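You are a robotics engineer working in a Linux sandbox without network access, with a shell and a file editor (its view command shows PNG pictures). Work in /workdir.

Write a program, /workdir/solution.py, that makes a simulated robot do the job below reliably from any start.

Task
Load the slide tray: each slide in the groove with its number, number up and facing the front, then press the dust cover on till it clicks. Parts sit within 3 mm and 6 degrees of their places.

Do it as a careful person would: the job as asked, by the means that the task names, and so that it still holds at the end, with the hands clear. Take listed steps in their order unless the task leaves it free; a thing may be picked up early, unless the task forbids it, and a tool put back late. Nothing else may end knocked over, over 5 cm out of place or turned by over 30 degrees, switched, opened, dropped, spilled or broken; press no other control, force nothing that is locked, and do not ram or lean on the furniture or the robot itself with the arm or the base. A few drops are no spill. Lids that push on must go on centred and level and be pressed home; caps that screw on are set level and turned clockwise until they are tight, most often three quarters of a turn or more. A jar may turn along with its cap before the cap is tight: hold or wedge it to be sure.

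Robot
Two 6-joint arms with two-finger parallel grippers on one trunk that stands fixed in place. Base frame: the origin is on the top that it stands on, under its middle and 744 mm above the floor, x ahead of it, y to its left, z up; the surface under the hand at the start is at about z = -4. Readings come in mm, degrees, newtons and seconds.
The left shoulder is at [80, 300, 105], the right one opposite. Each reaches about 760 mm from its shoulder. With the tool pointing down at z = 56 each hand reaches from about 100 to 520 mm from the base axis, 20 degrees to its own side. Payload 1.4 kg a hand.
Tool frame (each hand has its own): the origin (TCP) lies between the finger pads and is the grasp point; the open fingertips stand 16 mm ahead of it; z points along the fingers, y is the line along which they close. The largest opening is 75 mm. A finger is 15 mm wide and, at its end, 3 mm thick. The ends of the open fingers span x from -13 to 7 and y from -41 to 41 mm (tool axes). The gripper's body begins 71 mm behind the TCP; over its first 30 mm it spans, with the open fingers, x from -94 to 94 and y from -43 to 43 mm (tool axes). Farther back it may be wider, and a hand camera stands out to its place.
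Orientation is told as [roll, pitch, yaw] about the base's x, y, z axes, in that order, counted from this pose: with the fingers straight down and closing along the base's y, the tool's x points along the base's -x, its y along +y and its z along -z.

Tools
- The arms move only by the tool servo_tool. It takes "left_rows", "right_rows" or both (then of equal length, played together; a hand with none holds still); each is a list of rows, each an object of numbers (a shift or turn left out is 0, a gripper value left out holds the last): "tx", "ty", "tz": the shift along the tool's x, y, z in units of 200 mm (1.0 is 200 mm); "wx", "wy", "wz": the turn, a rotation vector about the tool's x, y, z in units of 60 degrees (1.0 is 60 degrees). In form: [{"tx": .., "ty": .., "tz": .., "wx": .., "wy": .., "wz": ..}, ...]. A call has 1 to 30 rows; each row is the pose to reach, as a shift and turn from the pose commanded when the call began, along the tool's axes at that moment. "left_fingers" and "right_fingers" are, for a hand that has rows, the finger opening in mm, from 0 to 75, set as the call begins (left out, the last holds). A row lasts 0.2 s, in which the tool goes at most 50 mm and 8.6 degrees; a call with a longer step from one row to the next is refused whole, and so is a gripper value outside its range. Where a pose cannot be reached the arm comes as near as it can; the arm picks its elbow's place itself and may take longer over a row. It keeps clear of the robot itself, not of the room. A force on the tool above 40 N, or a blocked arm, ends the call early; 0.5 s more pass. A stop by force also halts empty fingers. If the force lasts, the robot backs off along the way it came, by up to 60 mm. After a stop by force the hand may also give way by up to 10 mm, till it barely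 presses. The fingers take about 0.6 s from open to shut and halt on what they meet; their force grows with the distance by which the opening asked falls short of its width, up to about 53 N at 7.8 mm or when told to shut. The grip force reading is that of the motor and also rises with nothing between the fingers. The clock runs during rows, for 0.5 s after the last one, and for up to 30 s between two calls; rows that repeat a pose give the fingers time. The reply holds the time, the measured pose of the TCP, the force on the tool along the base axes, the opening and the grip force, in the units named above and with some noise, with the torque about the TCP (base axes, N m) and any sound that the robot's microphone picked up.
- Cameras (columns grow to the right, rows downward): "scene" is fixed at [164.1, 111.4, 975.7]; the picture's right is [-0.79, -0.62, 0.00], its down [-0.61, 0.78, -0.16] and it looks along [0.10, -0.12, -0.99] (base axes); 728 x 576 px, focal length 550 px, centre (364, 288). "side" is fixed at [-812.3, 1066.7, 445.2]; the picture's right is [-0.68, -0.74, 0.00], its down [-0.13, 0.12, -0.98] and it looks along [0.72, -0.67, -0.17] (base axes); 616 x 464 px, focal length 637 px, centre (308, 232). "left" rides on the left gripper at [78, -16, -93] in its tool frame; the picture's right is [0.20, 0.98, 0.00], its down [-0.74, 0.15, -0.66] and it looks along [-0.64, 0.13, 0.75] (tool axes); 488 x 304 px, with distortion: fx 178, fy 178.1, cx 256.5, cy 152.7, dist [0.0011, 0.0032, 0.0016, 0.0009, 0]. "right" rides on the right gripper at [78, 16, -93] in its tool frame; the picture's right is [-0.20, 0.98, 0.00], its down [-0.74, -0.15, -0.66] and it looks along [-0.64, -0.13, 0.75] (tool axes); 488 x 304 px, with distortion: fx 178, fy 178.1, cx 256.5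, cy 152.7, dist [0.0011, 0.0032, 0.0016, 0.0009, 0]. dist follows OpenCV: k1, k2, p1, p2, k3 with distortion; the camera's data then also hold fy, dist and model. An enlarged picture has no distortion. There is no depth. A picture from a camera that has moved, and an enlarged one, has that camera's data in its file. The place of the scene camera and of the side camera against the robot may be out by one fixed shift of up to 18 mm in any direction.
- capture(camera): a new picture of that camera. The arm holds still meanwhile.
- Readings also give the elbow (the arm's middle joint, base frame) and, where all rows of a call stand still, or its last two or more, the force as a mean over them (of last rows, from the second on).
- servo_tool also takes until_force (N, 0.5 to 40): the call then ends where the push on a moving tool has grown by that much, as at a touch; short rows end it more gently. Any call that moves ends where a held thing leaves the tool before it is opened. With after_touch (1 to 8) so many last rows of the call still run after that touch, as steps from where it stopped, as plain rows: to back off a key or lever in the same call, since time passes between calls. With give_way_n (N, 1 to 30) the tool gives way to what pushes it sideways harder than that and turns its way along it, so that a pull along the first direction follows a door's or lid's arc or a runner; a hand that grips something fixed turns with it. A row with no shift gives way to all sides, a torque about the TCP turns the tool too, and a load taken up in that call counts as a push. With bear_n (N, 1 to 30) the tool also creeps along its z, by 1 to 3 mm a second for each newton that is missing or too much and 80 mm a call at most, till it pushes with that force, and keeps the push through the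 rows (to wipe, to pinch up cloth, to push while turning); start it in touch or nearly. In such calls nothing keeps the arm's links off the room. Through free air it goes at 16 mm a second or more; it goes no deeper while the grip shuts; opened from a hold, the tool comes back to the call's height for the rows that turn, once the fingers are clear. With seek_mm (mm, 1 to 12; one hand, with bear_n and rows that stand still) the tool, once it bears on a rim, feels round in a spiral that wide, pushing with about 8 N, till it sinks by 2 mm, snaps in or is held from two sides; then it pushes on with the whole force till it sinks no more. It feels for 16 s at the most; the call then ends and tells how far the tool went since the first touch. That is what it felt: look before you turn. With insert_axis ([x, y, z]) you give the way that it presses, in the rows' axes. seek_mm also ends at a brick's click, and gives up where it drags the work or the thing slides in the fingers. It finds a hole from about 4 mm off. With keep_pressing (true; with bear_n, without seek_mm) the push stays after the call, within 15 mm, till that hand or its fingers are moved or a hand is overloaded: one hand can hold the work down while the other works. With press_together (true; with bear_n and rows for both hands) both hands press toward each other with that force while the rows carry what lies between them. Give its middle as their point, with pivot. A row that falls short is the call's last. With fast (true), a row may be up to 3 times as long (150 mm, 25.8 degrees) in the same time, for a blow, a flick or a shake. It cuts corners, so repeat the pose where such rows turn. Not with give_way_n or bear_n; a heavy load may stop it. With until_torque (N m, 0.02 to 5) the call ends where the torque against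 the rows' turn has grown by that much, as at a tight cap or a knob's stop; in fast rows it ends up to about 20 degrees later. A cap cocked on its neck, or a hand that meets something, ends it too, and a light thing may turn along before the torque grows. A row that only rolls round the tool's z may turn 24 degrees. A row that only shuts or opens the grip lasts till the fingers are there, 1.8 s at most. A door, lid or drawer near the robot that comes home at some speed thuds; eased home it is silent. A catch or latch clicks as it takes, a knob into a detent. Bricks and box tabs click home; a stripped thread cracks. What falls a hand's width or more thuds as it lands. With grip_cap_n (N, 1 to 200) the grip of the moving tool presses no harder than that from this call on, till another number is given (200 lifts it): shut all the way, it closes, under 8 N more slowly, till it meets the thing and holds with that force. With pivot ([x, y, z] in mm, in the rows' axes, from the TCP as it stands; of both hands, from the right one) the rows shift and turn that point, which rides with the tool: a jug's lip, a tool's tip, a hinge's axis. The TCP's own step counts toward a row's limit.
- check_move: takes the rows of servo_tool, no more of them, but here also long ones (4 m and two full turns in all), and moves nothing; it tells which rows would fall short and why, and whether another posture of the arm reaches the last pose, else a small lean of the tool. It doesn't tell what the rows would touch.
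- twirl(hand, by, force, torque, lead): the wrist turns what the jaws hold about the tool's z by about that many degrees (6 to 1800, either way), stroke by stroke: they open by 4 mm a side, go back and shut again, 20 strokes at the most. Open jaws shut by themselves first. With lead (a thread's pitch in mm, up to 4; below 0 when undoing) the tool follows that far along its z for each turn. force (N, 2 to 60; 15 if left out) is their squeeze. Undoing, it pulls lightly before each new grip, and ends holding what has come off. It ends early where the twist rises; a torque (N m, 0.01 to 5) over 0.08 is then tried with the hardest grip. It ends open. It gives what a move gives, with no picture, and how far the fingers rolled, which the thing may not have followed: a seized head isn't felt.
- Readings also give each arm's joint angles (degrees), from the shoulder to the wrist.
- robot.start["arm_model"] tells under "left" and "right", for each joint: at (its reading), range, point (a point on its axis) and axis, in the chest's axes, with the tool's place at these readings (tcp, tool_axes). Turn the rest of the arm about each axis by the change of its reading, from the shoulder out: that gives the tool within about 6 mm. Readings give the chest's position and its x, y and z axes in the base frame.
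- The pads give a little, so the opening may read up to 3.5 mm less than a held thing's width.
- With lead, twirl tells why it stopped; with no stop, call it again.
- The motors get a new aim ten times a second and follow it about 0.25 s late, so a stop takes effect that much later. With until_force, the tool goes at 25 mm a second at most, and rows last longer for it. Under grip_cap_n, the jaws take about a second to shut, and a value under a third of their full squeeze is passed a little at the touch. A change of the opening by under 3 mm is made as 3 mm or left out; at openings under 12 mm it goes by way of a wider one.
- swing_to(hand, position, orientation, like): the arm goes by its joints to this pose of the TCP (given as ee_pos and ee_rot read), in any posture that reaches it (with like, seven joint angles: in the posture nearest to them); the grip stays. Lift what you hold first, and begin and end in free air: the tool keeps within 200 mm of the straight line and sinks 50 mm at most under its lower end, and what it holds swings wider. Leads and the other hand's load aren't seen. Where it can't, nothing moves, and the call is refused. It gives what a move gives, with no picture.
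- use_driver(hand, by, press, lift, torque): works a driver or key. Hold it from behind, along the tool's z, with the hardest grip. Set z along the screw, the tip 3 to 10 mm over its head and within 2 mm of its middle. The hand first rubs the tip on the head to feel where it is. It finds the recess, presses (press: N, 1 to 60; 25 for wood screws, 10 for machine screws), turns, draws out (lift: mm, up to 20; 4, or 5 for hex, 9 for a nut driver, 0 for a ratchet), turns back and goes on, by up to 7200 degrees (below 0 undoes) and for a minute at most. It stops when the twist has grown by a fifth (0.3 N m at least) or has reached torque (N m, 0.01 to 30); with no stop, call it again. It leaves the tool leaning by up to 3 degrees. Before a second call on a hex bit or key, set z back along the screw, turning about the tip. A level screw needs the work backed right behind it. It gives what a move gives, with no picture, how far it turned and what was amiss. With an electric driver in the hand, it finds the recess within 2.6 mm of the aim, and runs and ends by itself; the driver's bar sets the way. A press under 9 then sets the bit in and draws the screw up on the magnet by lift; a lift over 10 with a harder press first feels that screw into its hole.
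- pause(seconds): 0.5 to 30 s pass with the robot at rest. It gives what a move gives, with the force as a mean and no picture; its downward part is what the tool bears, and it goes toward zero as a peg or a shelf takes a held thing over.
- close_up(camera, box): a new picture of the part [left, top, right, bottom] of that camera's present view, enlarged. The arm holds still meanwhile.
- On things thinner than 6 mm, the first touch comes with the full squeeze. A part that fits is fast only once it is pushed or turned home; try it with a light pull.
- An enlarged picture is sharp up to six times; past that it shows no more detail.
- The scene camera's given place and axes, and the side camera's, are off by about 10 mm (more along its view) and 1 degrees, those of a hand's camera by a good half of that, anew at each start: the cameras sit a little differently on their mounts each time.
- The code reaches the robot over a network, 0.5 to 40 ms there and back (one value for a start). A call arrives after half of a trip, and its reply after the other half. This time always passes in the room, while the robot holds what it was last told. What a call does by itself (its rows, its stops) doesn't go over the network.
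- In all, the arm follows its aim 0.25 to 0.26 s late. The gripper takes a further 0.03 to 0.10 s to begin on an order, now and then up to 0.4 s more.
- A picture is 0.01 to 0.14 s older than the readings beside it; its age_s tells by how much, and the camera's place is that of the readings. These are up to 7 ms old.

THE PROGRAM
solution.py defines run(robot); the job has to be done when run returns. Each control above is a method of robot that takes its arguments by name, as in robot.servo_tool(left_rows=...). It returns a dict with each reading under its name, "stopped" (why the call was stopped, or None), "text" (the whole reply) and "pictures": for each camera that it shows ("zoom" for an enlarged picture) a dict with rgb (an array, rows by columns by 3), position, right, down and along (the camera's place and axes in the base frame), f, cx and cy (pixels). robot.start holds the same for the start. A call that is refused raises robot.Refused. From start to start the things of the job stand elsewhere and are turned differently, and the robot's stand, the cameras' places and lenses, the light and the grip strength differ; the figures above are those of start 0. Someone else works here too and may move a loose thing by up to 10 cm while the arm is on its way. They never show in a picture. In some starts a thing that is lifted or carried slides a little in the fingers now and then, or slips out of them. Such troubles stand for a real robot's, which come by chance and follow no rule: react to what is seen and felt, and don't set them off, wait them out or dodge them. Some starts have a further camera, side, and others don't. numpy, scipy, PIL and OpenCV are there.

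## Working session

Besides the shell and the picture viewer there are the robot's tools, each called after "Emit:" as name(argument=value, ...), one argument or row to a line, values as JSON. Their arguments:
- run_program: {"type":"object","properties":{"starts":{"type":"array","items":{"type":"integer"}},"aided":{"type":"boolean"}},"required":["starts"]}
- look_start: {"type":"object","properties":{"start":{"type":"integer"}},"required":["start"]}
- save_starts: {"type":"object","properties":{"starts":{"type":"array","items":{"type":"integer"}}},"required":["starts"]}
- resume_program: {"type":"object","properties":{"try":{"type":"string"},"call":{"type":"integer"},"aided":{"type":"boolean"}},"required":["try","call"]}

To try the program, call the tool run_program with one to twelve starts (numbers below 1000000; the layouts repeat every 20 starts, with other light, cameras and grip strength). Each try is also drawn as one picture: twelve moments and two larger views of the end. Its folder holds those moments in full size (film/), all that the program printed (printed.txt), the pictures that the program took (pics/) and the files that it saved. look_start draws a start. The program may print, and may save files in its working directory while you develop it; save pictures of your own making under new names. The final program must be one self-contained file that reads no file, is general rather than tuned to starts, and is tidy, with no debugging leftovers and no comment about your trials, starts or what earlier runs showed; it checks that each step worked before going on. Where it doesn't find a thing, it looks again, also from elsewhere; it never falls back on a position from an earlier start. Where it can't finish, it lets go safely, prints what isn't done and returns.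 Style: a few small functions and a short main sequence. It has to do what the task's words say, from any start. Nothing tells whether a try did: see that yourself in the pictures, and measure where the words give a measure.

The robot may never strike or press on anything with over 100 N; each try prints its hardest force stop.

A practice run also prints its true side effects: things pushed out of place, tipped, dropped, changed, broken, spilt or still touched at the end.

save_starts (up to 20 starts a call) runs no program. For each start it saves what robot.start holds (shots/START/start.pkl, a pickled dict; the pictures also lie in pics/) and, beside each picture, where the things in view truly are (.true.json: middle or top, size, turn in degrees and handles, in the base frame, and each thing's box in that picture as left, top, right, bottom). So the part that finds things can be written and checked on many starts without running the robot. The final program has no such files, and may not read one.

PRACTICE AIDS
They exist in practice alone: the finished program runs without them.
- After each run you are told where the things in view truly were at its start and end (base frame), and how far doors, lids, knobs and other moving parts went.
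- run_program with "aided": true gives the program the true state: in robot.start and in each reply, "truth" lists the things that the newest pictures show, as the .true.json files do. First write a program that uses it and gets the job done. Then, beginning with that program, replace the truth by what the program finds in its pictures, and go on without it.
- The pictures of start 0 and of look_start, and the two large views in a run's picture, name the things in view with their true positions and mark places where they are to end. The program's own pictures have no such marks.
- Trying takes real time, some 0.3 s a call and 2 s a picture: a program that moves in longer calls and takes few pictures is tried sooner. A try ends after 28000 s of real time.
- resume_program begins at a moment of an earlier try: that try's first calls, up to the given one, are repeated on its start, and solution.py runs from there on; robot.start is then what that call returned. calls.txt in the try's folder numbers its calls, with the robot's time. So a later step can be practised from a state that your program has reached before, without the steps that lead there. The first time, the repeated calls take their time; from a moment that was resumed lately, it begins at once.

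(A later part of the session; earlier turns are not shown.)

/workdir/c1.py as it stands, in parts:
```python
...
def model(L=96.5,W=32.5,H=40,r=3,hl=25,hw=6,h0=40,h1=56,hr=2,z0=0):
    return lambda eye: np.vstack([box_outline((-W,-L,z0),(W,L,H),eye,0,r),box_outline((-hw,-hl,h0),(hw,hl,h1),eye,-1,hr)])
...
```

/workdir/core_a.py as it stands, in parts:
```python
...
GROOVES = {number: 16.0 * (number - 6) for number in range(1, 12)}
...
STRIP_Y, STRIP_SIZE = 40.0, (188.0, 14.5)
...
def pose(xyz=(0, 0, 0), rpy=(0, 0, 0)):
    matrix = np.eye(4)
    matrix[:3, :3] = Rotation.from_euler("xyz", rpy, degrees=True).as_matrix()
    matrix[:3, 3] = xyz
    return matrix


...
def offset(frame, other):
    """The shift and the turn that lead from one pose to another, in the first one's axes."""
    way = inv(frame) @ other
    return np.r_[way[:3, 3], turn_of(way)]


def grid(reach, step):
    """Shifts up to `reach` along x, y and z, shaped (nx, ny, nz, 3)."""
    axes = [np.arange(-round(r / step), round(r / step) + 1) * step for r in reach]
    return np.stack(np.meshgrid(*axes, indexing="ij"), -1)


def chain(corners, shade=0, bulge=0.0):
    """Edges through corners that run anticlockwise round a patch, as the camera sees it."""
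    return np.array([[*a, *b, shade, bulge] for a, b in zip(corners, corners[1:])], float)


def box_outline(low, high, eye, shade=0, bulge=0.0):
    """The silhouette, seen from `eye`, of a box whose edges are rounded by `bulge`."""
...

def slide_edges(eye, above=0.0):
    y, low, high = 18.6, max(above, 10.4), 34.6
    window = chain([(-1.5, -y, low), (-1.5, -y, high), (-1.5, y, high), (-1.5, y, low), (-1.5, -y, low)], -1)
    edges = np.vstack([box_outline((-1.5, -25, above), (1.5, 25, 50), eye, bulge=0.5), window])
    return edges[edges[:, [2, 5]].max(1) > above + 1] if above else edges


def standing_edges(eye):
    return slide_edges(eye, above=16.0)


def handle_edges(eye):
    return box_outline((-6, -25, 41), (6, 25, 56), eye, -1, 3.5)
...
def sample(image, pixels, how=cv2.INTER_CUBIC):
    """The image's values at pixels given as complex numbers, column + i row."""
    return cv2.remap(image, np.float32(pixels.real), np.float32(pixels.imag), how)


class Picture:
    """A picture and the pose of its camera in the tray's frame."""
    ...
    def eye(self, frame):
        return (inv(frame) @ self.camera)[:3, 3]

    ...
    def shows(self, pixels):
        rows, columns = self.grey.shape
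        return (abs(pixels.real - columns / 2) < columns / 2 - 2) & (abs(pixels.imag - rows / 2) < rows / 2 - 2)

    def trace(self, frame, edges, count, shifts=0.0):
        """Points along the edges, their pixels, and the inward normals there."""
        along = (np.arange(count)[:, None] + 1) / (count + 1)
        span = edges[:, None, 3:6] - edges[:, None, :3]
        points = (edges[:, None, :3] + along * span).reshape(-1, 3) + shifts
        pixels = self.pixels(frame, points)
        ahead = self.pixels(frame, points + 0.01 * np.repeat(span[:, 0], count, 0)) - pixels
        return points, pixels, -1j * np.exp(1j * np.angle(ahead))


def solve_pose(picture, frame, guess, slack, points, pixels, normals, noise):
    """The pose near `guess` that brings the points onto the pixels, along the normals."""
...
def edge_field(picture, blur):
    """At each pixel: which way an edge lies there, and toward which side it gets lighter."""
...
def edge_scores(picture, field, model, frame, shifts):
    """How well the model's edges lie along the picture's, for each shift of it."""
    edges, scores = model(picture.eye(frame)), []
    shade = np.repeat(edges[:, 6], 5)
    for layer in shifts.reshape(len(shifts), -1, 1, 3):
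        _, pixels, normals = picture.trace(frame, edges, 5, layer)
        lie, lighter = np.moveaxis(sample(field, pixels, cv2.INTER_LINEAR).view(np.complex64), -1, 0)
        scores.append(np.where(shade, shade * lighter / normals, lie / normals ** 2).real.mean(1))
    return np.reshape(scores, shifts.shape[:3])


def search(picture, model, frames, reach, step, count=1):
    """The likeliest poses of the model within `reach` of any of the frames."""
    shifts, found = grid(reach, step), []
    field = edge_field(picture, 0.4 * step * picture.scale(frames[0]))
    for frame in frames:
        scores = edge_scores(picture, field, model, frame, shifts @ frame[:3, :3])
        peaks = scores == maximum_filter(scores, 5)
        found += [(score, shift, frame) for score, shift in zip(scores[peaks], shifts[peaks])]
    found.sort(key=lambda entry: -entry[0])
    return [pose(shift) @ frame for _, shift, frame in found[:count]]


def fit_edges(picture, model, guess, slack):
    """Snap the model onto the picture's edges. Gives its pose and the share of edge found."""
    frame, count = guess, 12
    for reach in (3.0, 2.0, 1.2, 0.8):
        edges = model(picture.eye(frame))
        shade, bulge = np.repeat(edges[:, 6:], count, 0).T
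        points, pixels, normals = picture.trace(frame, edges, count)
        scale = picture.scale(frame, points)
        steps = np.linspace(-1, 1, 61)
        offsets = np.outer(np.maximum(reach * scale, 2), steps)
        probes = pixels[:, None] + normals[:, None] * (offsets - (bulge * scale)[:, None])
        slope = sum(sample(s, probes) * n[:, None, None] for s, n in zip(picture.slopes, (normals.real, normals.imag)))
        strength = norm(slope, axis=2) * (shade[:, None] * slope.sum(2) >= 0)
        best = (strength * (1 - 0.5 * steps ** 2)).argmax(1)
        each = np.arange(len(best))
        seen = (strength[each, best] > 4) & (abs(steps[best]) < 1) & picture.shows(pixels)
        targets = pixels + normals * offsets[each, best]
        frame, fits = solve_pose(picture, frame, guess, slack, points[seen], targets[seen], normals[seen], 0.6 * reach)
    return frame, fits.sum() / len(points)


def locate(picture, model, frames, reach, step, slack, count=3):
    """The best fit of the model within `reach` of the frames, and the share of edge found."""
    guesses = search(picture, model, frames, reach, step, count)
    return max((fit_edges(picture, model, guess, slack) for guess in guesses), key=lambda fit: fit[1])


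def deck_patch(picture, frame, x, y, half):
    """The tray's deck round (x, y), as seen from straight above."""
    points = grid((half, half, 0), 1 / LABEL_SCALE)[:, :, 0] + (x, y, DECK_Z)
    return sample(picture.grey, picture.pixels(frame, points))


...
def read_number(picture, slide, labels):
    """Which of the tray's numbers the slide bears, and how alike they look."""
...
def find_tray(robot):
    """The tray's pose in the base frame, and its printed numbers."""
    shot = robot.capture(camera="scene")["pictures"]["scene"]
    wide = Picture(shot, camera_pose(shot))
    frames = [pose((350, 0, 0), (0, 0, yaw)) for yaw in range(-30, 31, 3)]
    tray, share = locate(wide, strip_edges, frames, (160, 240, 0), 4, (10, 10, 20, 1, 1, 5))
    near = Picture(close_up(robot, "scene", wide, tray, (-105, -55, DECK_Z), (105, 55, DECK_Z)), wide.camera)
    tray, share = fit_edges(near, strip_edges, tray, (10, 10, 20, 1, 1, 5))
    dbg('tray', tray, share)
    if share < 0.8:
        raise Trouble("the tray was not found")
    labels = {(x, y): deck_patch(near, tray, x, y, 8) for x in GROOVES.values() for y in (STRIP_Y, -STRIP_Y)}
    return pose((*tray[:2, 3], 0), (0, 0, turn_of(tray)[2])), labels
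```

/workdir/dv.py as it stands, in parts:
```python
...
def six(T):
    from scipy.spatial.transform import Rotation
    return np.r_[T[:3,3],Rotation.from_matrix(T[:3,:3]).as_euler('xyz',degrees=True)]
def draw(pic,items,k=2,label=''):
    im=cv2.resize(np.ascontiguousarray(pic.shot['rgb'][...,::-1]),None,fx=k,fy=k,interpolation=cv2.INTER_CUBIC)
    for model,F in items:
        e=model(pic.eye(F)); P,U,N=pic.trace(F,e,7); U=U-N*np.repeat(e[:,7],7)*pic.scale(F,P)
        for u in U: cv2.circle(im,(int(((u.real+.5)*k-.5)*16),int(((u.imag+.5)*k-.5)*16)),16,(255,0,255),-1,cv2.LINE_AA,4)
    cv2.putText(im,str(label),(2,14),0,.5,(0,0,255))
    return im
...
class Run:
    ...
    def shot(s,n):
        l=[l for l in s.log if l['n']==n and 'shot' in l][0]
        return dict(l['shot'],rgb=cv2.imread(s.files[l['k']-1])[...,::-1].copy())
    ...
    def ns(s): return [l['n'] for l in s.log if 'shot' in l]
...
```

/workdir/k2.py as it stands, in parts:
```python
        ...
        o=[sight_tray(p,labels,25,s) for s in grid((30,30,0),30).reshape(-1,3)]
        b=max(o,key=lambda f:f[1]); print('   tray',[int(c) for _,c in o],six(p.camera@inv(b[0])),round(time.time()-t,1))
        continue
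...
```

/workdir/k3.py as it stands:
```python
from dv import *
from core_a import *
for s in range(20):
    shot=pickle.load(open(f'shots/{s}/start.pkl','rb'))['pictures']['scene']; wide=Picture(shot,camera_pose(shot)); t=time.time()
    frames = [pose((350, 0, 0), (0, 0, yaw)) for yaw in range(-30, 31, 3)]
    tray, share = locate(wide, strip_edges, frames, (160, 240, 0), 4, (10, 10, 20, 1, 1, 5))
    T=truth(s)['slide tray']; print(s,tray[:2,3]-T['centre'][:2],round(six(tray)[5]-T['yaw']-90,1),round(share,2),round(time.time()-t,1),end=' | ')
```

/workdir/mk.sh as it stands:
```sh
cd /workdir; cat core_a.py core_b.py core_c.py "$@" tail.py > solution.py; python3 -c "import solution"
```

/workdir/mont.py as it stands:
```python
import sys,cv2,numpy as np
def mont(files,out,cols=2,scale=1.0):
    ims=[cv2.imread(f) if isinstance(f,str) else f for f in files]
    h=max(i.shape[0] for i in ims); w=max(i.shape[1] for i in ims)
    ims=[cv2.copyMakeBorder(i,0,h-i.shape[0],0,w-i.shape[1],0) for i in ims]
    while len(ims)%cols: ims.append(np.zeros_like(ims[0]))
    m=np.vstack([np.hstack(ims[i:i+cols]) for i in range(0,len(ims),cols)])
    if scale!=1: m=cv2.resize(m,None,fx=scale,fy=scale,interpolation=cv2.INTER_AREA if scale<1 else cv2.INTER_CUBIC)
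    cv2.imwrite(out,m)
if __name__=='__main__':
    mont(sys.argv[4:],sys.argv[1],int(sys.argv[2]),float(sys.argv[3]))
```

View /workdir/v/a.png

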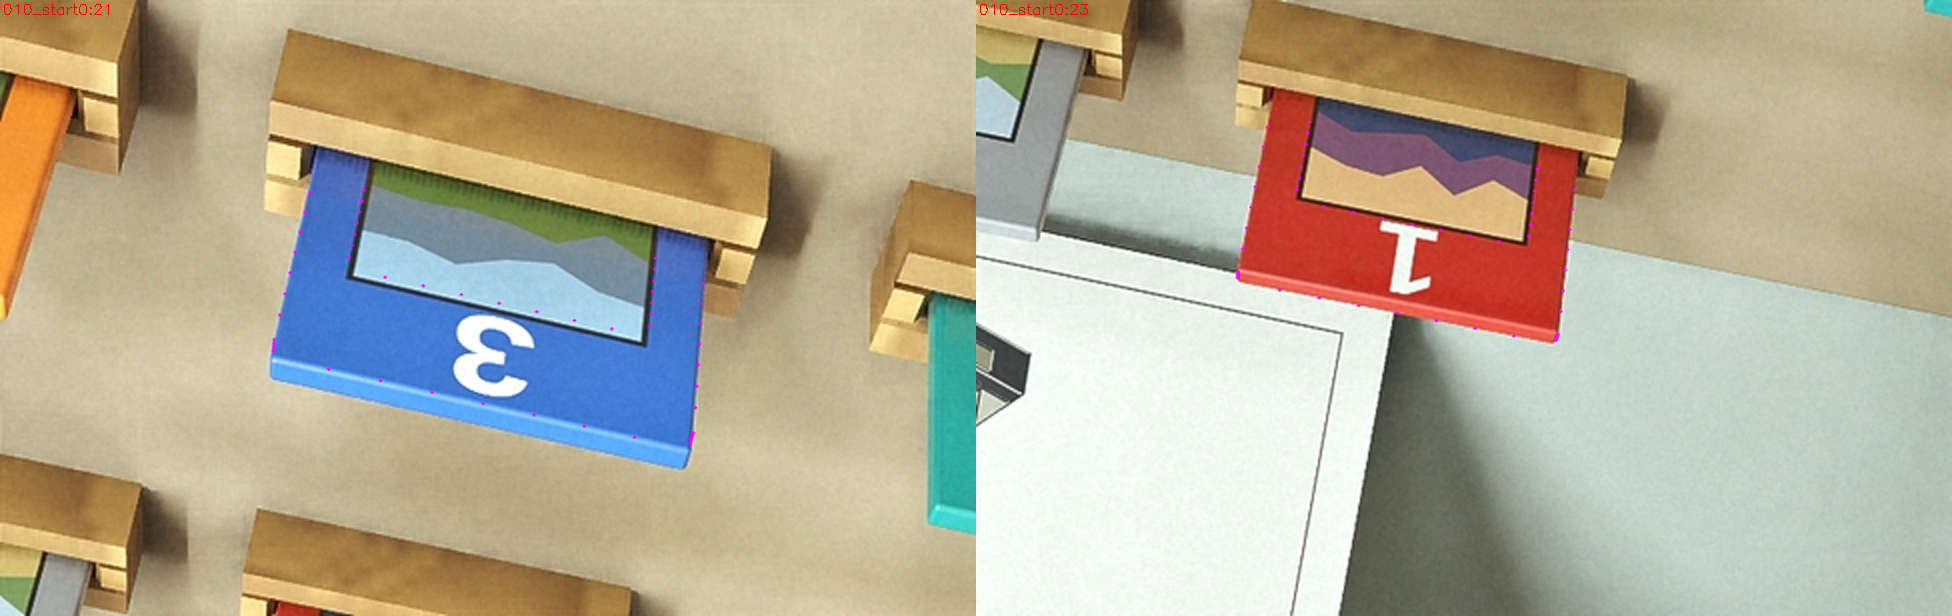

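```bash
cd /workdir && python3 - <<'E'
s=open('core_a.py').read()
i=s.index('def slide_edges'); j=s.index('def standing_edges')
s=s[:i]+'''def slide_edges(eye, above=0.0):
    """A slide's outline and both sides of the black line round its picture."""
    edges = [box_outline((-1.5, -25, above), (1.5, 25, 50), eye, bulge=0.5)]
    for out, shade in ((0.0, 1), (0.6, -1)):
        y, low, high = 18 + out, max(above, 11 - out), 34 + out
        edges.append(chain([(-1.5, -y, low), (-1.5, -y, high), (-1.5, y, high), (-1.5, y, low), (-1.5, -y, low)], shade))
    edges = np.vstack(edges)
    edges = edges[norm(edges[:, :3] - edges[:, 3:6], axis=1) > 5]
    return edges[edges[:, [2, 5]].max(1) > above + 1] if above else edges


'''+s[j:]
s=s.replace("np.where(shade, shade * lighter / normals, lie / normals ** 2).real.mean(1)","(lie / normals ** 2 + shade * lighter / normals).real.mean(1)")
i=s.index('def search'); j=s.index('def deck_patch')
s=s[:i]+'''def search(picture, model, frames, reach, step, count=1):
    """The likeliest poses of the model within `reach` of any of the frames."""
    shifts, found = grid(reach, step), []
    field = edge_field(picture, 0.4 * step * picture.scale(frames[0]))
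    for frame in frames:
        scores = edge_scores(picture, field, model, frame, shifts @ frames[0][:3, :3].T @ frame[:3, :3])
        peaks = scores == maximum_filter(scores, 5)
        found += [(score, shift, frame) for score, shift in zip(scores[peaks], shifts[peaks])]
    found.sort(key=lambda entry: -entry[0])
    return [pose(frames[0][:3, :3] @ shift) @ frame for _, shift, frame in found[:count]]


def fit_edges(picture, model, guess, slack, reach=1.5):
    """Snap the model onto the picture's edges. Gives its pose and the share of edge found."""
    frame, count = guess, 12
    for reach in np.geomspace(reach, 0.7, 3):
        edges = model(picture.eye(frame))
        shade, bulge = np.repeat(edges[:, 6:], count, 0).T
        points, pixels, normals = picture.trace(frame, edges, count)
        scale = picture.scale(frame, points)
        steps = np.linspace(-1, 1, 61)
        offsets = np.outer(np.maximum(reach * scale, 1.5), steps)
        probes = pixels[:, None] + normals[:, None] * offsets
        slope = sum(sample(s, probes) * n[:, None, None] for s, n in zip(picture.slopes, (normals.real, normals.imag)))
        strength = norm(slope, axis=2) * (shade[:, None] * slope.sum(2) >= 0)
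        best = (strength * (1 - 0.5 * steps ** 2)).argmax(1)
        each = np.arange(len(best))
        seen = (strength[each, best] > 5) & (abs(steps[best]) < 1) & picture.shows(pixels)
        targets = pixels + normals * offsets[each, best]
        frame, fits = solve_pose(picture, frame, guess, slack, points[seen], targets[seen], normals[seen], 0.7 * reach)
    return frame, fits.sum() / len(points)


def locate(picture, model, frames, reach, step, slack, count=4):
    """The best fit of the model within `reach` of the frames, and the share of edge found."""
    guesses = search(picture, model, frames, reach, step, count)
    guess, = search(picture, model, guesses, np.minimum(reach, 2 * step), step / 3)
    return fit_edges(picture, model, guess, slack, 0.7 * step)


'''+s[j:]
s=s.replace("shade, bulge = np.repeat(edges[:, 6:], count, 0).T","shade = np.repeat(edges[:, 6], count)")
s=s.replace('''        return points, pixels, -1j * np.exp(1j * np.angle(ahead))''','''        normals = -1j * ahead / (abs(ahead) + 1e-12)
        return points, pixels - normals * np.repeat(edges[:, 7], count) * self.scale(frame, points), normals''')
s=s.replace("fit_edges(near, strip_edges, tray, (10, 10, 20, 1, 1, 5))","fit_edges(near, strip_edges, tray, (10, 10, 20, 1, 1, 5), 3)")
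s=s.replace("for yaw in range(-30, 31, 3)]","for yaw in sorted(range(-30, 31, 3), key=abs)]")
open('core_a.py','w').write(s)
E
cat > k6.py <<'E'
from dv import *
import core_a
from core_a import *
core_a.dbg=lambda *a:0
LAY={1:(110,210),2:(-55,-130),3:(35,210),4:(20,-290),5:(-55,-290),6:(35,130),7:(20,-130),8:(110,130),9:(20,-210),10:(35,290),11:(-55,-210)}
def labels_of(R):
    n=[l['n'] for l in R.log if l.get('name')=='strip_edges'][-1]; f=R.fits(n)[-1]; near=Picture(R.shot(n),f['camera'])
    return {(x, y): deck_patch(near, f['F'], x, y, 8) for x in GROOVES.values() for y in (STRIP_Y, -STRIP_Y)}
if __name__=='__main__':
  rng=np.random.default_rng(0)
  for d in sys.argv[1:]:
    R=Run(d); labels=labels_of(R); out=[];held=[]; t=time.time()
    for n in R.ns():
        fs=R.fits(n)
        if not fs: continue
        b=max(fs,key=lambda l:l['q']); p=Picture(R.shot(n),b['camera'])
        if b['name']=='standing_edges':
            if p.shot['f']<400:
                sg=np.sign(p.camera[1,3]); gs=search(p,standing_edges,[pose((20,220*sg,0))],(130,150,0),2,30)
                rank={k:next((i for i,g in enumerate(gs) if norm(g[:2,3]-v)<10),None) for k,v in LAY.items() if v[1]*sg>0}
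                print(n,'wide',rank,[round(100*fit_edges(p,standing_edges,g,(5,5,5,1,1,2),2)[1]) for g in gs[:12]]); continue
            k=min(LAY,key=lambda k:norm(b['F'][:2,3]-LAY[k]))
            if norm(b['F'][:2,3]-LAY[k])>12: continue
            F,q=locate(p,standing_edges,[pose((*LAY[k],0)+rng.uniform(-3,3,3))],(14,14,10),2,(5,5,5,1,1,1)); m,l=read_number(p,F,labels)
            out.append(np.r_[six(F)-(*LAY[k],0,0,0,0),q*100,l*100])
            if m!=k or l<.92 or q<.75: print(n,k,m,out[-1])
        if b['name']=='slide_edges':
            F,q=locate(p,slide_edges,[b['guess']],(10,2,18),2,(3,1,3,1,3,1)); held.append(np.r_[offset(b['F'],F),q*100,b['q']*100])
            if q<.75 or abs(held[-1][:3]).max()>1: print(n,'held',held[-1])
    print(d,len(out),np.mean(out,0),np.std(out,0),'\n held',np.mean(held,0),np.std(held,0),time.time()-t)
E
python3 k6.py 010_start0 010_start4 010_start9; sed -i 's/max(o,key=lambda f:f\[1\])/max(o,key=lambda f:len(f[1]))/; s/int(c) for/len(c) for/' k2.py;  python3 k2.py | grep -v tray; python3 k3.py
```

```text
20 wide {1: 3, 3: 2, 6: 0, 8: 4, 10: 1} [96, 98, 95, 93, 75, 64, 41, 49, 41, 52, 64, 50]
21 3 3 [-6.1  3.3  1.4  0.3  3.9  0.3 63.9 98.4]
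26 8 8 [-2.9  4.  -0.5  1.3  2.4  1.7 69.4 99.2]
29 wide {1: 3, 3: 2, 6: 0, 8: 4, 10: 1} [94, 100, 94, 98, 77, 42, 57, 52, 59, 65, 33, 56]
30 3 3 [-2.   1.5 -2.   0.2  2.5 -0.1 65.7 98.4]
31 6 6 [-3.4  1.3 -1.1  1.3  2.5  1.3 67.6 98.7]
34 8 8 [-3.2  1.2 -0.   0.9  1.9  1.3 73.1 99.3]
51 wide {2: None, 4: 1, 5: None, 7: 2, 9: 0, 11: None} [79, 73, 90, 48, 64, 46, 55, 56, 38, 35, 27, 63]
56 wide {2: 0, 4: 2, 5: 5, 7: 4, 9: 3, 11: 1} [77, 86, 72, 77, 89, 92, 52, 48, 40, 44, 44, 47]
58 9 9 [-0.5 -2.4 -3.3 -0.4  2.3  0.1 66.7 99.3]
59 2 2 [-6.7 -4.   3.2 -1.6  2.8 -0.8 53.7 99.1]
60 11 11 [-2.9 -2.4 -4.6 -0.4  4.9 -0.  71.3 98.1]
66 10 10 [-3.4  4.4  0.2  0.5  0.5 -0.2 66.7 95.1]
68 10 10 [-3.2  4.4  0.7  0.4 -0.3 -0.2 66.7 83.3]
74 held [ 0.3 -0.  -0.4 -0.2  0.9 -0.2 70.8 98.3]
79 held [-0.3 -0.1 -0.  -0.4  0.6 -0.8 73.6 90.8]
85 9 9 [-0.3 -2.9 -1.3 -0.6 -1.5 -0.4 74.1 96.3]
87 9 9 [-1.1 -2.3 -0.8 -0.4 -0.5 -0.1 67.6 74.4]
93 held [ 0.1 -0.  -0.2  0.4  0.3  0.9 68.1 93.3]
95 held [ 0.1 -0.1 -0.2  0.2  0.1  0.2 70.8 90. ]
98 held [ 0.1  0.  -0.1  0.5 -0.1  1.1 71.5 81.7]
104 8 8 [ 0.4  2.1 -0.2  0.2  0.1 -0.2 66.7 98.1]
106 8 8 [ 0.4  1.8  0.3  0.2 -0.4 -0.3 66.7 94.2]
125 7 7 [ 0.4 -1.  -1.5 -0.1  0.4  0.2 65.7 95.1]
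127 7 7 [ 0.3 -0.5 -0.6 -0.1 -0.3  0.3 65.7 92.5]
133 held [ 0.  -0.1 -0.3  0.1  1.1  0.2 71.5 95. ]
146 4 4 [-0.3 -1.9 -1.6 -0.7  0.3  0.2 66.7 98.2]
148 4 4 [ 0.  -1.6 -0.8 -0.7 -0.3  0.3 66.7 98.2]
154 held [ 0.  -0.1 -0.  -0.3 -0.1  0.3 62.5 94.2]
156 held [ 0.  -0.1  0.  -0.2 -0.6 -0.1 64.6 95. ]
159 held [-0.4  0.2  0.3  0.7 -0.6  1.7 69.4 77.5]
165 2 2 [ 0.2 -1.  -1.3 -0.2  0.2  0.1 66.7 93.9]
167 2 2 [ 0.  -0.4 -0.8 -0.2 -0.4  0.1 66.7 90. ]
173 held [ 0.2 -0.  -0.3  0.5  0.8  1.  72.9 85. ]
186 1 1 [-1.5  3.2  0.4  0.3  0.4 -0.3 63.9 92.1]
188 1 1 [-1.1  2.9  1.3  0.4 -0.5 -0.3 63.9 94.8]
194 held [-1.1 -0.1  0.2 -0.6  3.1 -1.1 70.8 90.8]
196 held [-1.   0.  -0.  -0.2  3.7  0.1 70.8 92.5]
010_start0 33 [-2.6  0.2 -0.4 -0.   1.9  0.1 70.7 95.9] [2.3 2.8 1.7 1.3 1.9 1.2 6.9 5. ] 
 held [-0.1 -0.  -0.2  0.   1.   0.1 73.1 91.1] [0.4 0.1 0.2 0.3 1.  0.7 4.  4.7] 7.793086290359497
20 wide {1: 2, 3: 3, 6: 0, 8: 4, 10: 1} [95, 89, 78, 90, 79, 43, 37, 46, 50, 38, 50, 45]
23 1 1 [-1.   4.1  0.6 -0.   2.6 -0.3 71.3 97.6]
24 1 1 [-0.9  4.1  0.5  0.1  2.7 -0.4 74.1 97.8]
29 wide {1: 3, 3: 2, 6: 0, 8: 4, 10: 1} [95, 90, 96, 80, 81, 37, 43, 31, 48, 42, 42, 44]
31 6 6 [-1.   2.  -1.3  1.3  2.   1.3 66.7 99.7]
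33 10 10 [-4.7  1.   2.6 -1.3  3.3 -2.4 74.1 96.8]
34 8 8 [-3.3  2.7  1.4  1.2  2.2  1.6 65.7 99.3]
35 10 10 [-4.9  1.   2.6 -1.2  3.4 -2.3 74.1 96.8]
52 wide {2: None, 4: 2, 5: 13, 7: 1, 9: 0, 11: None} [72, 87, 76, 46, 30, 58, 55, 54, 36, 40, 43, 41]
54 9 9 [-5.1 -4.2  0.5 -0.3  3.9 -0.1 66.7 98.8]
58 wide {2: 0, 4: 1, 5: 5, 7: 2, 9: 4, 11: 3} [81, 74, 87, 93, 78, 87, 46, 53, 47, 51, 59, 44]
60 2 2 [-5.7 -4.  -0.9 -3.   4.5 -1.8 71.3 99. ]
62 9 9 [-1.3 -3.  -2.7 -0.5  2.2  0.1 66.7 98.3]
64 11 11 [-3.8 -3.  -3.9 -0.5  5.5  0.  71.3 98.2]
70 9 9 [-0.8 -2.1  0.2 -0.5 -0.1  0.3 66.7 96.9]
87 8 8 [ 0.8  3.1 -0.1  0.2 -0.  -0.1 66.7 98.2]
89 8 8 [-1.6  2.5  1.3  0.1 -1.  -0.2 58.3 97.1]
100 held [-0.5 -0.  -0.1 -0.2  1.  -1.  73.6 83.3]
106 7 7 [ 1.  -0.7 -1.8 -0.2  0.7  0.2 65.7 93.2]
108 7 7 [ 1.2 -0.7 -1.  -0.3 -0.3  0.  65.7 90.3]
114 held [ 0.5 -0.1 -0.5 -0.1  1.   0.1 73.6 94.2]
119 held [ 0.6 -0.2 -0.8 -0.1  1.5 -0.1 73.6 83.3]
125 4 4 [ 0.4 -4.1 -1.3 -0.8  0.5  0.4 66.7 98.3]
127 4 4 [ 0.8 -3.5 -0.7 -0.8 -0.2  0.4 66.7 92. ]
133 held [ 0.  -0.1 -0.1 -0.2  0.1  0.1 68.1 88.3]
135 held [ 0.8 -0.3 -0.8 -0.4  0.8 -1.  69.4 96.7]
138 held [ 0.7 -0.3 -0.7 -0.4  0.6 -0.6 70.8 85.8]
144 2 2 [ 0.5 -1.6 -1.  -0.3 -0.   0.3 67.6 92.8]
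146 2 2 [ 0.3 -1.2 -0.1 -0.4 -0.2  0.5 68.5 89.9]
152 held [ 1.5  0.  -1.7  1.3  1.8  1.5 75.7 79.2]
154 held [ 1.1 -0.1 -1.4  0.9  1.9  1.3 75.  81.7]
156 held [ 1.4 -0.1 -1.7  0.9  2.2  1.1 75.  80. ]
159 held [-2.3 -0.3  1.8  1.3 -1.6  2.2 61.8 80. ]
165 1 1 [ 0.3  2.4  0.1  0.5  0.1 -0.  63.  93. ]
167 1 1 [ 0.4  3.2  0.5  0.5 -0.7 -0.1 63.9 94.5]
173 held [-1.7 -0.3  0.5 -0.6  1.7 -1.8 76.4 95.8]
175 held [-1.4 -0.2  0.4 -0.8  2.  -2.1 75.  96.7]
010_start4 32 [-2.1 -0.1 -0.  -0.1  2.1  0.1 71.9 96.9] [2.4 3.1 1.5 1.3 2.1 1.3 7.5 2.7] 
 held [ 0.1 -0.2 -0.4  0.1  1.1 -0.1 74.1 87.5] [1.  0.1 0.8 0.6 0.9 1.2 4.3 6.2] 6.837561845779419
20 wide {1: 2, 3: 3, 6: 0, 8: 4, 10: 1} [98, 100, 99, 92, 81, 60, 44, 46, 63, 56, 49, 38]
30 8 8 [-0.1  3.2 -0.8  1.1  1.9  1.3 67.6 99.1]
32 wide {1: 3, 3: 2, 6: 0, 8: 4, 10: 1} [98, 100, 93, 97, 80, 38, 52, 49, 55, 69, 55, 45]
33 6 6 [-2.2  1.4 -0.6  1.5  2.9  1.5 67.6 98.7]
34 3 3 [-0.4  1.4 -1.6  0.4  2.8 -0.3 65.7 98.4]
37 8 8 [ 0.2  0.7 -0.9  0.8  0.9  0.7 69.4 98.9]
54 wide {2: None, 4: 0, 5: 1, 7: 2, 9: 3, 11: None} [75, 82, 90, 81, 47, 35, 22, 51, 37, 33, 46, 52]
59 5 5 [-3.5 -1.2  5.   3.1  3.   1.5 64.8 98.6]
61 wide {2: 0, 4: 3, 5: 2, 7: 5, 9: 4, 11: 1} [80, 92, 90, 73, 78, 89, 44, 44, 42, 43, 53, 50]
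64 9 9 [ 2.1 -4.2 -2.6 -0.6  2.1  0.1 66.7 99.2]
66 11 11 [-0.2 -4.1 -3.6 -0.4  4.9  0.2 72.2 98.1]
71 10 10 [-0.5  3.3  0.9  0.5  0.7 -0.1 66.7 96.2]
73 10 10 [-0.2  3.2  1.7  0.5 -0.1 -0.2 66.7 85.7]
79 held [ 0.5  0.  -0.6 -0.1  1.  -0.1 72.9 99.2]
81 held [ 0.6  0.1 -0.8 -0.2  1.5  0.1 74.3 98.3]
92 held [ 0.6  0.2 -0.9 -0.1  1.6  0.2 74.3 89.2]
100 9 1 [ 1.6 -2.  -0.2 -0.6 -0.3 -0.1 69.4 67.8]
106 held [ 0.2 -0.  -0.2  0.6  0.1  1.2 70.8 90.8]
108 held [-0.2  0.2  0.1  0.8 -0.5  1.5 72.2 93.3]
110 held [ 0.5 -0.2 -0.5  0.2  0.8  0.2 70.1 95. ]
112 held [ 0.   0.1 -0.1  0.7 -0.   1.1 70.8 91.7]
115 held [ 0.2  0.1 -0.2  0.6  0.2  1.2 68.1 80.8]
121 8 8 [ 1.   1.3  0.4  0.1  0.3 -0.1 66.7 98.3]
123 8 8 [ 1.5  2.   1.1  0.2 -0.5 -0.  65.7 96.7]
140 4 4 [ 4.5 -4.2 -1.8 -0.9  0.4  0.2 66.7 98.2]
142 4 4 [ 4.5 -4.6 -0.8 -0.9 -0.1  0.3 66.7 86.3]
148 held [ 0.1 -0.1 -0.1 -0.1 -0.2  0.4 63.9 95.8]
150 held [ 0.5 -0.2 -0.3 -0.3  0.1 -0.5 64.6 98.3]
153 held [ 0.7 -0.3 -0.5 -0.3  0.4 -0.3 61.1 82.5]
159 2 2 [ 3.3 -1.3 -0.9 -0.4 -0.9 -0.1 70.4 92.6]
161 2 2 [ 2.5 -1.  -0.3 -0.1  0.   0.6 70.4 94.9]
163 2 2 [ 2.4 -0.6 -0.1 -0.1 -0.1  0.7 71.3 95.4]
169 held [ 0.4 -0.1 -0.4  0.4  1.   1.1 72.2 82.5]
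171 held [ 0.2 -0.1 -0.3  0.3  0.9  0.5 70.8 96.7]
180 1 1 [ 0.5  2.7  0.7  0.3  0.6 -0.3 63.9 93. ]
182 1 1 [ 0.4  2.5  1.7  0.4 -0.2 -0.4 63.9 92.5]
188 held [ 0.6  0.2 -0.6  0.2  0.9  0.6 65.3 95. ]
190 held [-0.8 -0.1 -0.1 -0.6  3.4 -0.7 70.8 94.2]
193 held [ 1.9  0.1 15.9  1.2  2.3  1.5 74.3 56.7]
010_start9 33 [-0.2 -0.6 -0.2  0.1  2.2  0.2 72.2 95.8] [2.4 3.1 2.  1.3 2.1 1.1 6.1 6. ] 
 held [ 0.4  0.   0.2  0.1  0.9  0.3 72.2 91.1] [0.5 0.1 3.3 0.5 0.8 0.7 4.8 9.1] 7.601809978485107
008* 5 [-8.2 -0.2 -2.1 -0.3  0.  -0.5] [93, 68, 62, 68, 68, 49, 60, 51, 56, 50, 40, 44] 0.3
009_start5 5 [ 1.9 -1.4 -2.1 -0.8  0.   0.2] [100, 68, 60, 60, 53, 53, 43, 60, 47, 64, 44, 35] 0.3
009_start5 42 [-3.1  3.8 -0.7  0.5 -0.   0.6] [82, 39, 42, 42, 49, 38, 43, 53, 64, 54, 49, 42] 0.3
009_start9 5 [10.2 -3.8 -6.5 -1.   0.  -0.3] [100, 65, 53, 56, 53, 57, 62, 54, 56, 53, 33, 32] 0.3
009_start9 42 [-1.8 -3.6 -6.9  0.5  0.   0. ] [92, 65, 47, 56, 38, 43, 51, 50, 49, 31, 42, 51] 0.3
009_start13 5 [-0.7  5.2 -2.1  0.1  0.  -0.8] [100, 68, 75, 72, 54, 56, 60, 53, 47, 35, 31, 33] 0.3
009_start13 42 [ 5.8 -2.2 -3.5  0.2  0.   0.3] [100, 72, 57, 75, 57, 75, 56, 61, 38, 43, 61, 42] 0.3
0 [-8.   2.3] 0.1 1.0 0.9 | 1 [-14.1  -0.8] 0.5 1.0 0.9 | 2 [5.3 5. ] 0.0 1.0 0.9 | 3 [14.6 -4.7] -0.5 1.0 0.9 | 4 [47.7 23.2] 0.4 1.0 0.9 | 5 [-6.6 12. ] -0.4 1.0 0.9 | 6 [-12.8  -8.7] -1.3 1.0 0.9 | 7 [-5.5  5.5] -0.7 1.0 0.9 | 8 [10.  -2.6] 0.3 1.0 0.9 | 9 [19.2 -3.4] -0.4 1.0 0.9 | 10 [ 3.6 -8.2] 1.1 1.0 0.9 | 11 [-4.2  4.9] 0.0 1.0 0.9 | 12 [-20. -10.] 1.2 1.0 0.8 | 13 [-15.3   1.8] 1.0 1.0 0.8 | 14 [20.2 -1.6] 1.0 1.0 0.8 | 15 [-15.5  21. ] 0.3 1.0 0.8 | 16 [-6.  -6.8] -0.5 1.0 0.8 | 17 [ -1.3 -17.4] -0.3 0.98 0.9 | 18 [ 7.7 11.8] -0.4 1.0 0.8 | 19 [-2.2 30.6] 0.7 1.0 0.8 | 
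```

```bash
cd /workdir && cat > k7.py <<'E'
from k6 import *
from scipy.signal import find_peaks
for d in ('010_start0','010_start9'):
    R=Run(d); c=0
    for n in R.ns():
        fs=R.fits(n)
        if not fs: continue
        b=max(fs,key=lambda l:l['q']); p=Picture(R.shot(n),b['camera'])
        if b['name']!='standing_edges' or p.shot['f']<400: continue
        k=min(LAY,key=lambda k:norm(b['F'][:2,3]-LAY[k]))
        if norm(b['F'][:2,3]-LAY[k])>12 or k not in (1,9,10): continue
        F,q=locate(p,standing_edges,[pose((*LAY[k],0))],(14,14,10),2,(5,5,5,.3,.1,.3))
        o=[]
        for ax,t,P in (('y',np.arange(-27,27,.05),lambda t,s:(-1.5,t,31+s)),('z',np.arange(32,56,.05),lambda t,s:(-1.5,14+s,t))):
            pts=np.array([[P(a,s) for a in t] for s in np.linspace(-1.5,1.5,9)])
            v=sample(cv2.GaussianBlur(np.float32(p.shot['rgb']),(0,0),.7),p.pixels(F,pts)).mean(0); g=cv2.GaussianBlur(norm(np.gradient(v,axis=0),axis=1)[None],(0,0),2)[0]*20
            o.append(' '.join('%.2f'%a for a in t[find_peaks(g,height=40,prominence=25)[0]]))
        print(n,k,p.eye(F),'%.1f'%p.scale(F),' | '.join(o))
E
python3 k7.py
```

```text
23 1 [-231.1   -7.4  232.6] 3.0 -25.20 -18.60 -17.85 17.80 18.55 25.20 | 33.70 34.55 49.70 50.55 52.30
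27 10 [-154.3  -88.7  232.4] 3.7 -26.50 -18.65 -17.90 17.85 18.60 24.80 | 33.80 34.60 49.85 53.60
32 1 [-286.8   -4.8  233.4] 2.6 -25.10 -18.55 -17.75 17.70 18.55 25.05 | 33.60 34.55 49.55 51.70
33 10 [-211.5  -86.6  234.3] 3.1 -26.10 -18.60 -17.85 17.80 18.55 24.90 | 33.80 34.65 49.80 52.65
53 9 [-138.2    5.8  233. ] 4.1 -25.15 -18.60 -17.85 17.90 18.65 25.20 | 33.90 34.70 50.05 51.20 54.25
58 9 [-195.5    4.8  233.3] 3.3 -25.20 -18.60 -17.85 17.90 18.65 25.35 | 33.75 34.60 50.00 53.00
66 10 [-124.9  -11.9  118.9] 4.0 -25.25 -18.65 -17.90 17.85 18.60 25.15 | 33.90 34.70 49.85 51.85
68 10 [-118.7  -13.3   85.9] 4.7 -25.30 -18.65 -17.85 17.85 18.65 25.15 | 33.95 34.70 49.80 51.15
85 9 [-117.2   13.1  118.3] 4.0 -25.15 -18.60 -17.90 17.95 18.70 25.45 | 33.90 34.65 49.90 50.50 51.85
87 9 [-115.4   13.7   83.1] 4.6 -25.15 -18.60 -17.85 17.90 18.70 25.35 | 33.85 34.60 50.40 51.00 54.25
186 1 [-122.6  -13.7  117.7] 4.0 -25.35 -18.65 -17.90 17.85 18.60 25.15 | 33.95 34.70 49.90 51.85
188 1 [-118.6  -13.8   84.1] 4.7 -25.30 -18.65 -17.85 17.85 18.60 25.10 | 33.95 34.70 49.25 50.55 51.10
22 1 [-239.1   -4.4  244.4] 2.9 -25.20 -18.60 -17.85 17.75 18.55 25.20 | 33.70 34.55 49.75 50.60 52.45
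29 10 [-162.6  -85.7  244.2] 3.5 -26.45 -18.65 -17.95 17.80 18.60 24.85 | 33.80 34.60 49.90 53.70
35 10 [-219.7  -84.4  245.3] 2.9 -26.00 -18.60 -17.85 17.80 18.60 24.95 | 33.80 34.65 49.85 52.75
36 1 [-294.9   -2.8  244.6] 2.5 -25.10 -18.55 -17.75 17.70 18.55 25.10 | 33.65 34.55 49.60 51.85
56 9 [-162.1   13.   241.2] 3.7 -25.10 -18.55 -17.80 17.95 18.65 25.05 | 33.85 34.65 50.00 51.10 53.80
58 9 [-162.1   12.9  241.2] 3.7 -25.20 -18.55 -17.85 17.90 18.65 25.05 | 33.85 34.65 50.05 51.15 53.80
64 9 [-218.5   14.   242.5] 3.1 -18.55 -17.75 17.90 18.65 25.45 | 33.70 34.55 49.95 52.75
71 10 [-128.7  -11.6  132.2] 4.0 -25.30 -18.65 -17.90 17.85 18.60 25.15 | 33.90 34.65 49.90 50.55 52.10
73 10 [-125.5  -11.6   96.7] 4.6 -25.30 -18.65 -17.85 17.85 18.60 25.15 | 33.90 34.70 49.85 51.30
98 9 [-137.8   18.6  125.2] 4.1 -25.15 -18.60 -17.90 17.95 18.70 25.50 | 33.90 34.65 49.90 50.55 51.75
100 9 [-134.7   19.    87.6] 4.7 -25.15 -18.60 -17.85 17.95 18.70 25.45 | 33.80 34.60 50.95 54.00
180 1 [-131.2  -15.2  126.8] 4.0 -25.35 -18.65 -17.90 17.85 18.60 25.15 | 33.90 34.70 49.90 51.95
182 1 [-129.8  -17.9   88.7] 4.7 -26.50 -25.45 -18.65 -17.85 17.80 18.60 25.10 | 33.90 34.70 50.45 51.10
```

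```bash
cd /workdir && python3 - <<'E'
s=open('core_a.py').read()
s=s.replace("for out, shade in ((0.0, 1), (0.6, -1)):","for out, shade in ((-0.2, 1), (0.55, -1)):")
s=s.replace("        frame, fits = solve_pose(picture, frame, guess, slack, points[seen], targets[seen], normals[seen], 0.7 * reach)",
"        noise = reach * max(0.7, picture.scale(frame) / 4)\n        frame, fits = solve_pose(picture, frame, guess, slack, points[seen], targets[seen], normals[seen], noise)")
open('core_a.py','w').write(s)
s=open('k6.py').read()
s=s.replace("if m!=k or l<.92 or q<.75: print(n,k,m,out[-1])","""if m!=k or l<.92 or q<.75:
                print(n,k,m,out[-1]); pts=grid((0,26,14),1/4)[0]+(-1.5,0,41.5); IM.append(sample(np.ascontiguousarray(p.shot['rgb'][...,::-1]),p.pixels(F,pts).T)[::-1,::-1])""")
s=s.replace("  rng=","  IM=[]\n  rng=").replace("print(n,'wide'","0 and print(n,'wide'")
s=s.replace("if q<.75 or abs(held[-1][:3]).max()>1: print(n,'held',held[-1])","if q<.75 or abs(held[-1][:3]).max()>1.2: print(n,'held',held[-1]); HM.append(draw(p,[(slide_edges,F)],1.4,n))")
s=s.replace("IM=[]","IM=[];HM=[]")
s+="  if IM: mont(IM,'v/a.png',6)\n  if HM: mont(HM[:6],'v/b.png',3)\n"
open('k6.py','w').write(s)
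E
python3 k6.py 010_start0 010_start4 010_start9
```

```text
59 2 2 [-6.6 -3.4  3.9  0.2  2.2  0.3 56.5 98.8]
60 11 11 [-3.2 -2.3 -2.7 -0.4  3.6  0.  72.2 97.6]
66 10 10 [-4.2  4.3  1.   0.4  0.3 -0.2 66.7 95. ]
68 10 10 [-3.8  4.3  1.1  0.4 -0.5 -0.2 66.7 82.9]
85 9 9 [-2.1 -2.6 -0.7 -0.3  0.4  0.1 67.6 98.7]
87 9 9 [-1.9 -2.2 -0.3 -0.4 -0.6  0.2 66.7 74.1]
104 8 8 [-0.4  2.   0.5  0.1  0.1 -0.3 67.6 98.3]
106 8 8 [-0.2  1.7  0.7  0.2 -0.5 -0.4 68.5 95.3]
125 7 7 [-0.4 -0.9 -0.8 -0.1  0.3  0.2 65.7 97.4]
127 7 7 [-0.2 -0.4 -0.2 -0.2 -0.7  0.3 66.7 95.1]
146 4 4 [-1.1 -1.8 -0.9 -0.6  0.2  0.3 66.7 98.6]
148 4 4 [-0.7 -1.5 -0.3 -0.7 -0.5  0.4 66.7 97.8]
154 held [-0.5 -0.   0.3 -0.2 -0.   0.3 72.2 94.2]
156 held [-0.6  0.   0.4 -0.2 -0.4  0.  70.1 95. ]
165 2 2 [-0.6 -0.9 -0.5 -0.3  0.2  0.1 66.7 97.4]
167 2 2 [-0.7 -0.3 -0.3 -0.3 -0.6  0.2 68.5 95.1]
186 1 1 [-2.3  3.1  1.1  0.3  0.4 -0.3 63.9 96.8]
188 1 1 [-1.8  2.8  1.8  0.4 -0.6 -0.4 63.9 97. ]
010_start0 33 [-3.3  0.3  0.3  0.1  1.7  0.2 72.9 96.5] [2.  2.8 1.5 1.1 1.7 1.  7.1 4.9] 
 held [-0.6  0.   0.1  0.1  0.9  0.1 76.8 91.1] [0.2 0.1 0.2 0.3 0.6 0.7 2.3 4.7] 6.499207019805908
60 2 2 [-5.6 -4.  -0.  -2.5  3.5 -1.4 72.2 99.2]
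62 9 9 [-2.9 -3.  -1.6 -0.5  3.1  0.1 70.4 98.3]
64 11 11 [-4.  -3.  -2.  -0.5  4.1  0.1 72.2 97.3]
68 9 9 [-1.9 -2.8  0.2 -0.6  0.3  0.  67.6 98.2]
70 9 9 [-1.5 -2.   0.6 -0.5 -0.3  0.4 66.7 97.2]
87 8 8 [-0.4  2.9  0.7  0.1  0.1 -0.3 67.6 99. ]
89 8 8 [-0.   3.1  0.9  0.1 -0.8 -0.3 69.4 96.4]
95 held [-1.2 -0.2  0.3 -0.8  1.4 -2.1 81.2 94.2]
106 7 7 [ 0.3 -0.7 -1.1 -0.2  0.6  0.2 65.7 93.8]
108 7 7 [ 0.6 -0.7 -0.6 -0.2 -0.4  0.2 65.7 92.5]
119 held [-0.2 -0.1 -0.3  0.   1.4  0.  72.9 83.3]
125 4 4 [-0.5 -4.  -0.6 -0.7  0.4  0.5 66.7 98.7]
127 4 4 [ 0.  -3.4 -0.2 -0.8 -0.2  0.5 67.6 88.1]
144 2 2 [-0.5 -1.5 -0.2 -0.2  0.4  0.5 66.7 97.5]
146 2 2 [-0.2 -1.2  0.3 -0.3 -0.4  0.4 67.6 93. ]
159 held [-3.4 -0.3  2.4  1.4 -1.8  2.2 75.  80. ]
165 1 1 [-1.   2.2  1.   0.3  0.3 -0.2 66.7 96.2]
167 1 1 [-0.7  3.   1.1  0.4 -0.9 -0.4 64.8 96.9]
173 held [-2.3 -0.3  0.7 -0.4  1.4 -1.3 86.1 95.8]
175 held [-2.1 -0.2  0.6 -0.5  1.9 -1.4 86.8 96.7]
010_start4 32 [-2.6 -0.   0.6 -0.   1.9  0.1 74.2 97.3] [2.  3.2 1.3 1.1 1.6 1.1 7.4 2.4] 
 held [-0.7 -0.1 -0.   0.2  1.1  0.  78.3 87.5] [1.  0.1 0.8 0.6 0.8 1.2 3.8 6.2] 5.810608148574829
37 8 8 [-1.1  1.1  0.2  0.9  0.8  0.7 69.4 99.2]
59 5 5 [-4.1 -0.3  8.   1.5  2.   0.7 64.8 98.5]
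64 9 9 [ 0.6 -4.1 -1.5 -0.5  2.8  0.2 68.5 99.3]
66 11 11 [-0.7 -3.9 -1.6 -0.3  3.7  0.2 73.1 97.9]
71 10 10 [-1.3  3.2  1.6  0.4  0.7 -0.1 66.7 95.7]
73 10 10 [-0.8  3.1  2.1  0.5 -0.2 -0.2 66.7 85.3]
98 9 9 [ 1.3 -2.4 -0.4 -0.7 -0.7 -0.2 71.3 97.7]
100 9 1 [ 0.5 -1.8  0.4 -0.6 -0.4  0.5 66.7 68.2]
121 8 8 [ 0.1  1.2  1.2  0.1  0.4 -0.2 69.4 98.9]
123 8 8 [ 0.9  1.9  1.6  0.1 -0.6 -0.1 73.1 96.7]
140 4 4 [ 3.5 -4.1 -1.  -0.9  0.4  0.2 66.7 98.7]
142 4 4 [ 3.4 -4.4 -0.2 -0.7 -0.2  0.5 66.7 83. ]
148 held [-0.6  0.1  0.3 -0.1 -0.1  0.5 72.2 95.8]
150 held [-0.3 -0.1  0.1 -0.3  0.2 -0.4 70.8 98.3]
153 held [-0.  -0.1 -0.2 -0.2  0.5 -0.2 68.1 82.5]
159 2 2 [ 1.6 -1.1 -0.1 -0.2  0.3  0.3 66.7 97.9]
161 2 2 [ 2.1 -1.   0.1 -0.3 -0.6  0.2 73.1 97.1]
163 2 2 [ 2.  -0.6  0.3 -0.3 -0.7  0.2 73.1 97.3]
180 1 1 [-0.4  2.6  1.4  0.3  0.7 -0.3 63.9 97.7]
182 1 1 [-0.2  2.4  2.1  0.3 -0.4 -0.4 63.9 98.1]
188 held [-0.3  0.1 -0.2  0.1  1.4  0.5 72.9 95. ]
193 held [ 1.3 -0.  16.3  1.1  2.1  1.4 75.7 56.7]
010_start9 33 [-1.  -0.5  0.8  0.1  1.9  0.2 73.6 96.4] [2.2 3.1 2.  1.1 1.8 1.  6.3 6.1] 
 held [-0.4  0.   0.6  0.1  1.   0.4 75.7 91.1] [0.4 0.1 3.3 0.5 0.6 0.8 2.6 9.1] 6.606618165969849
```

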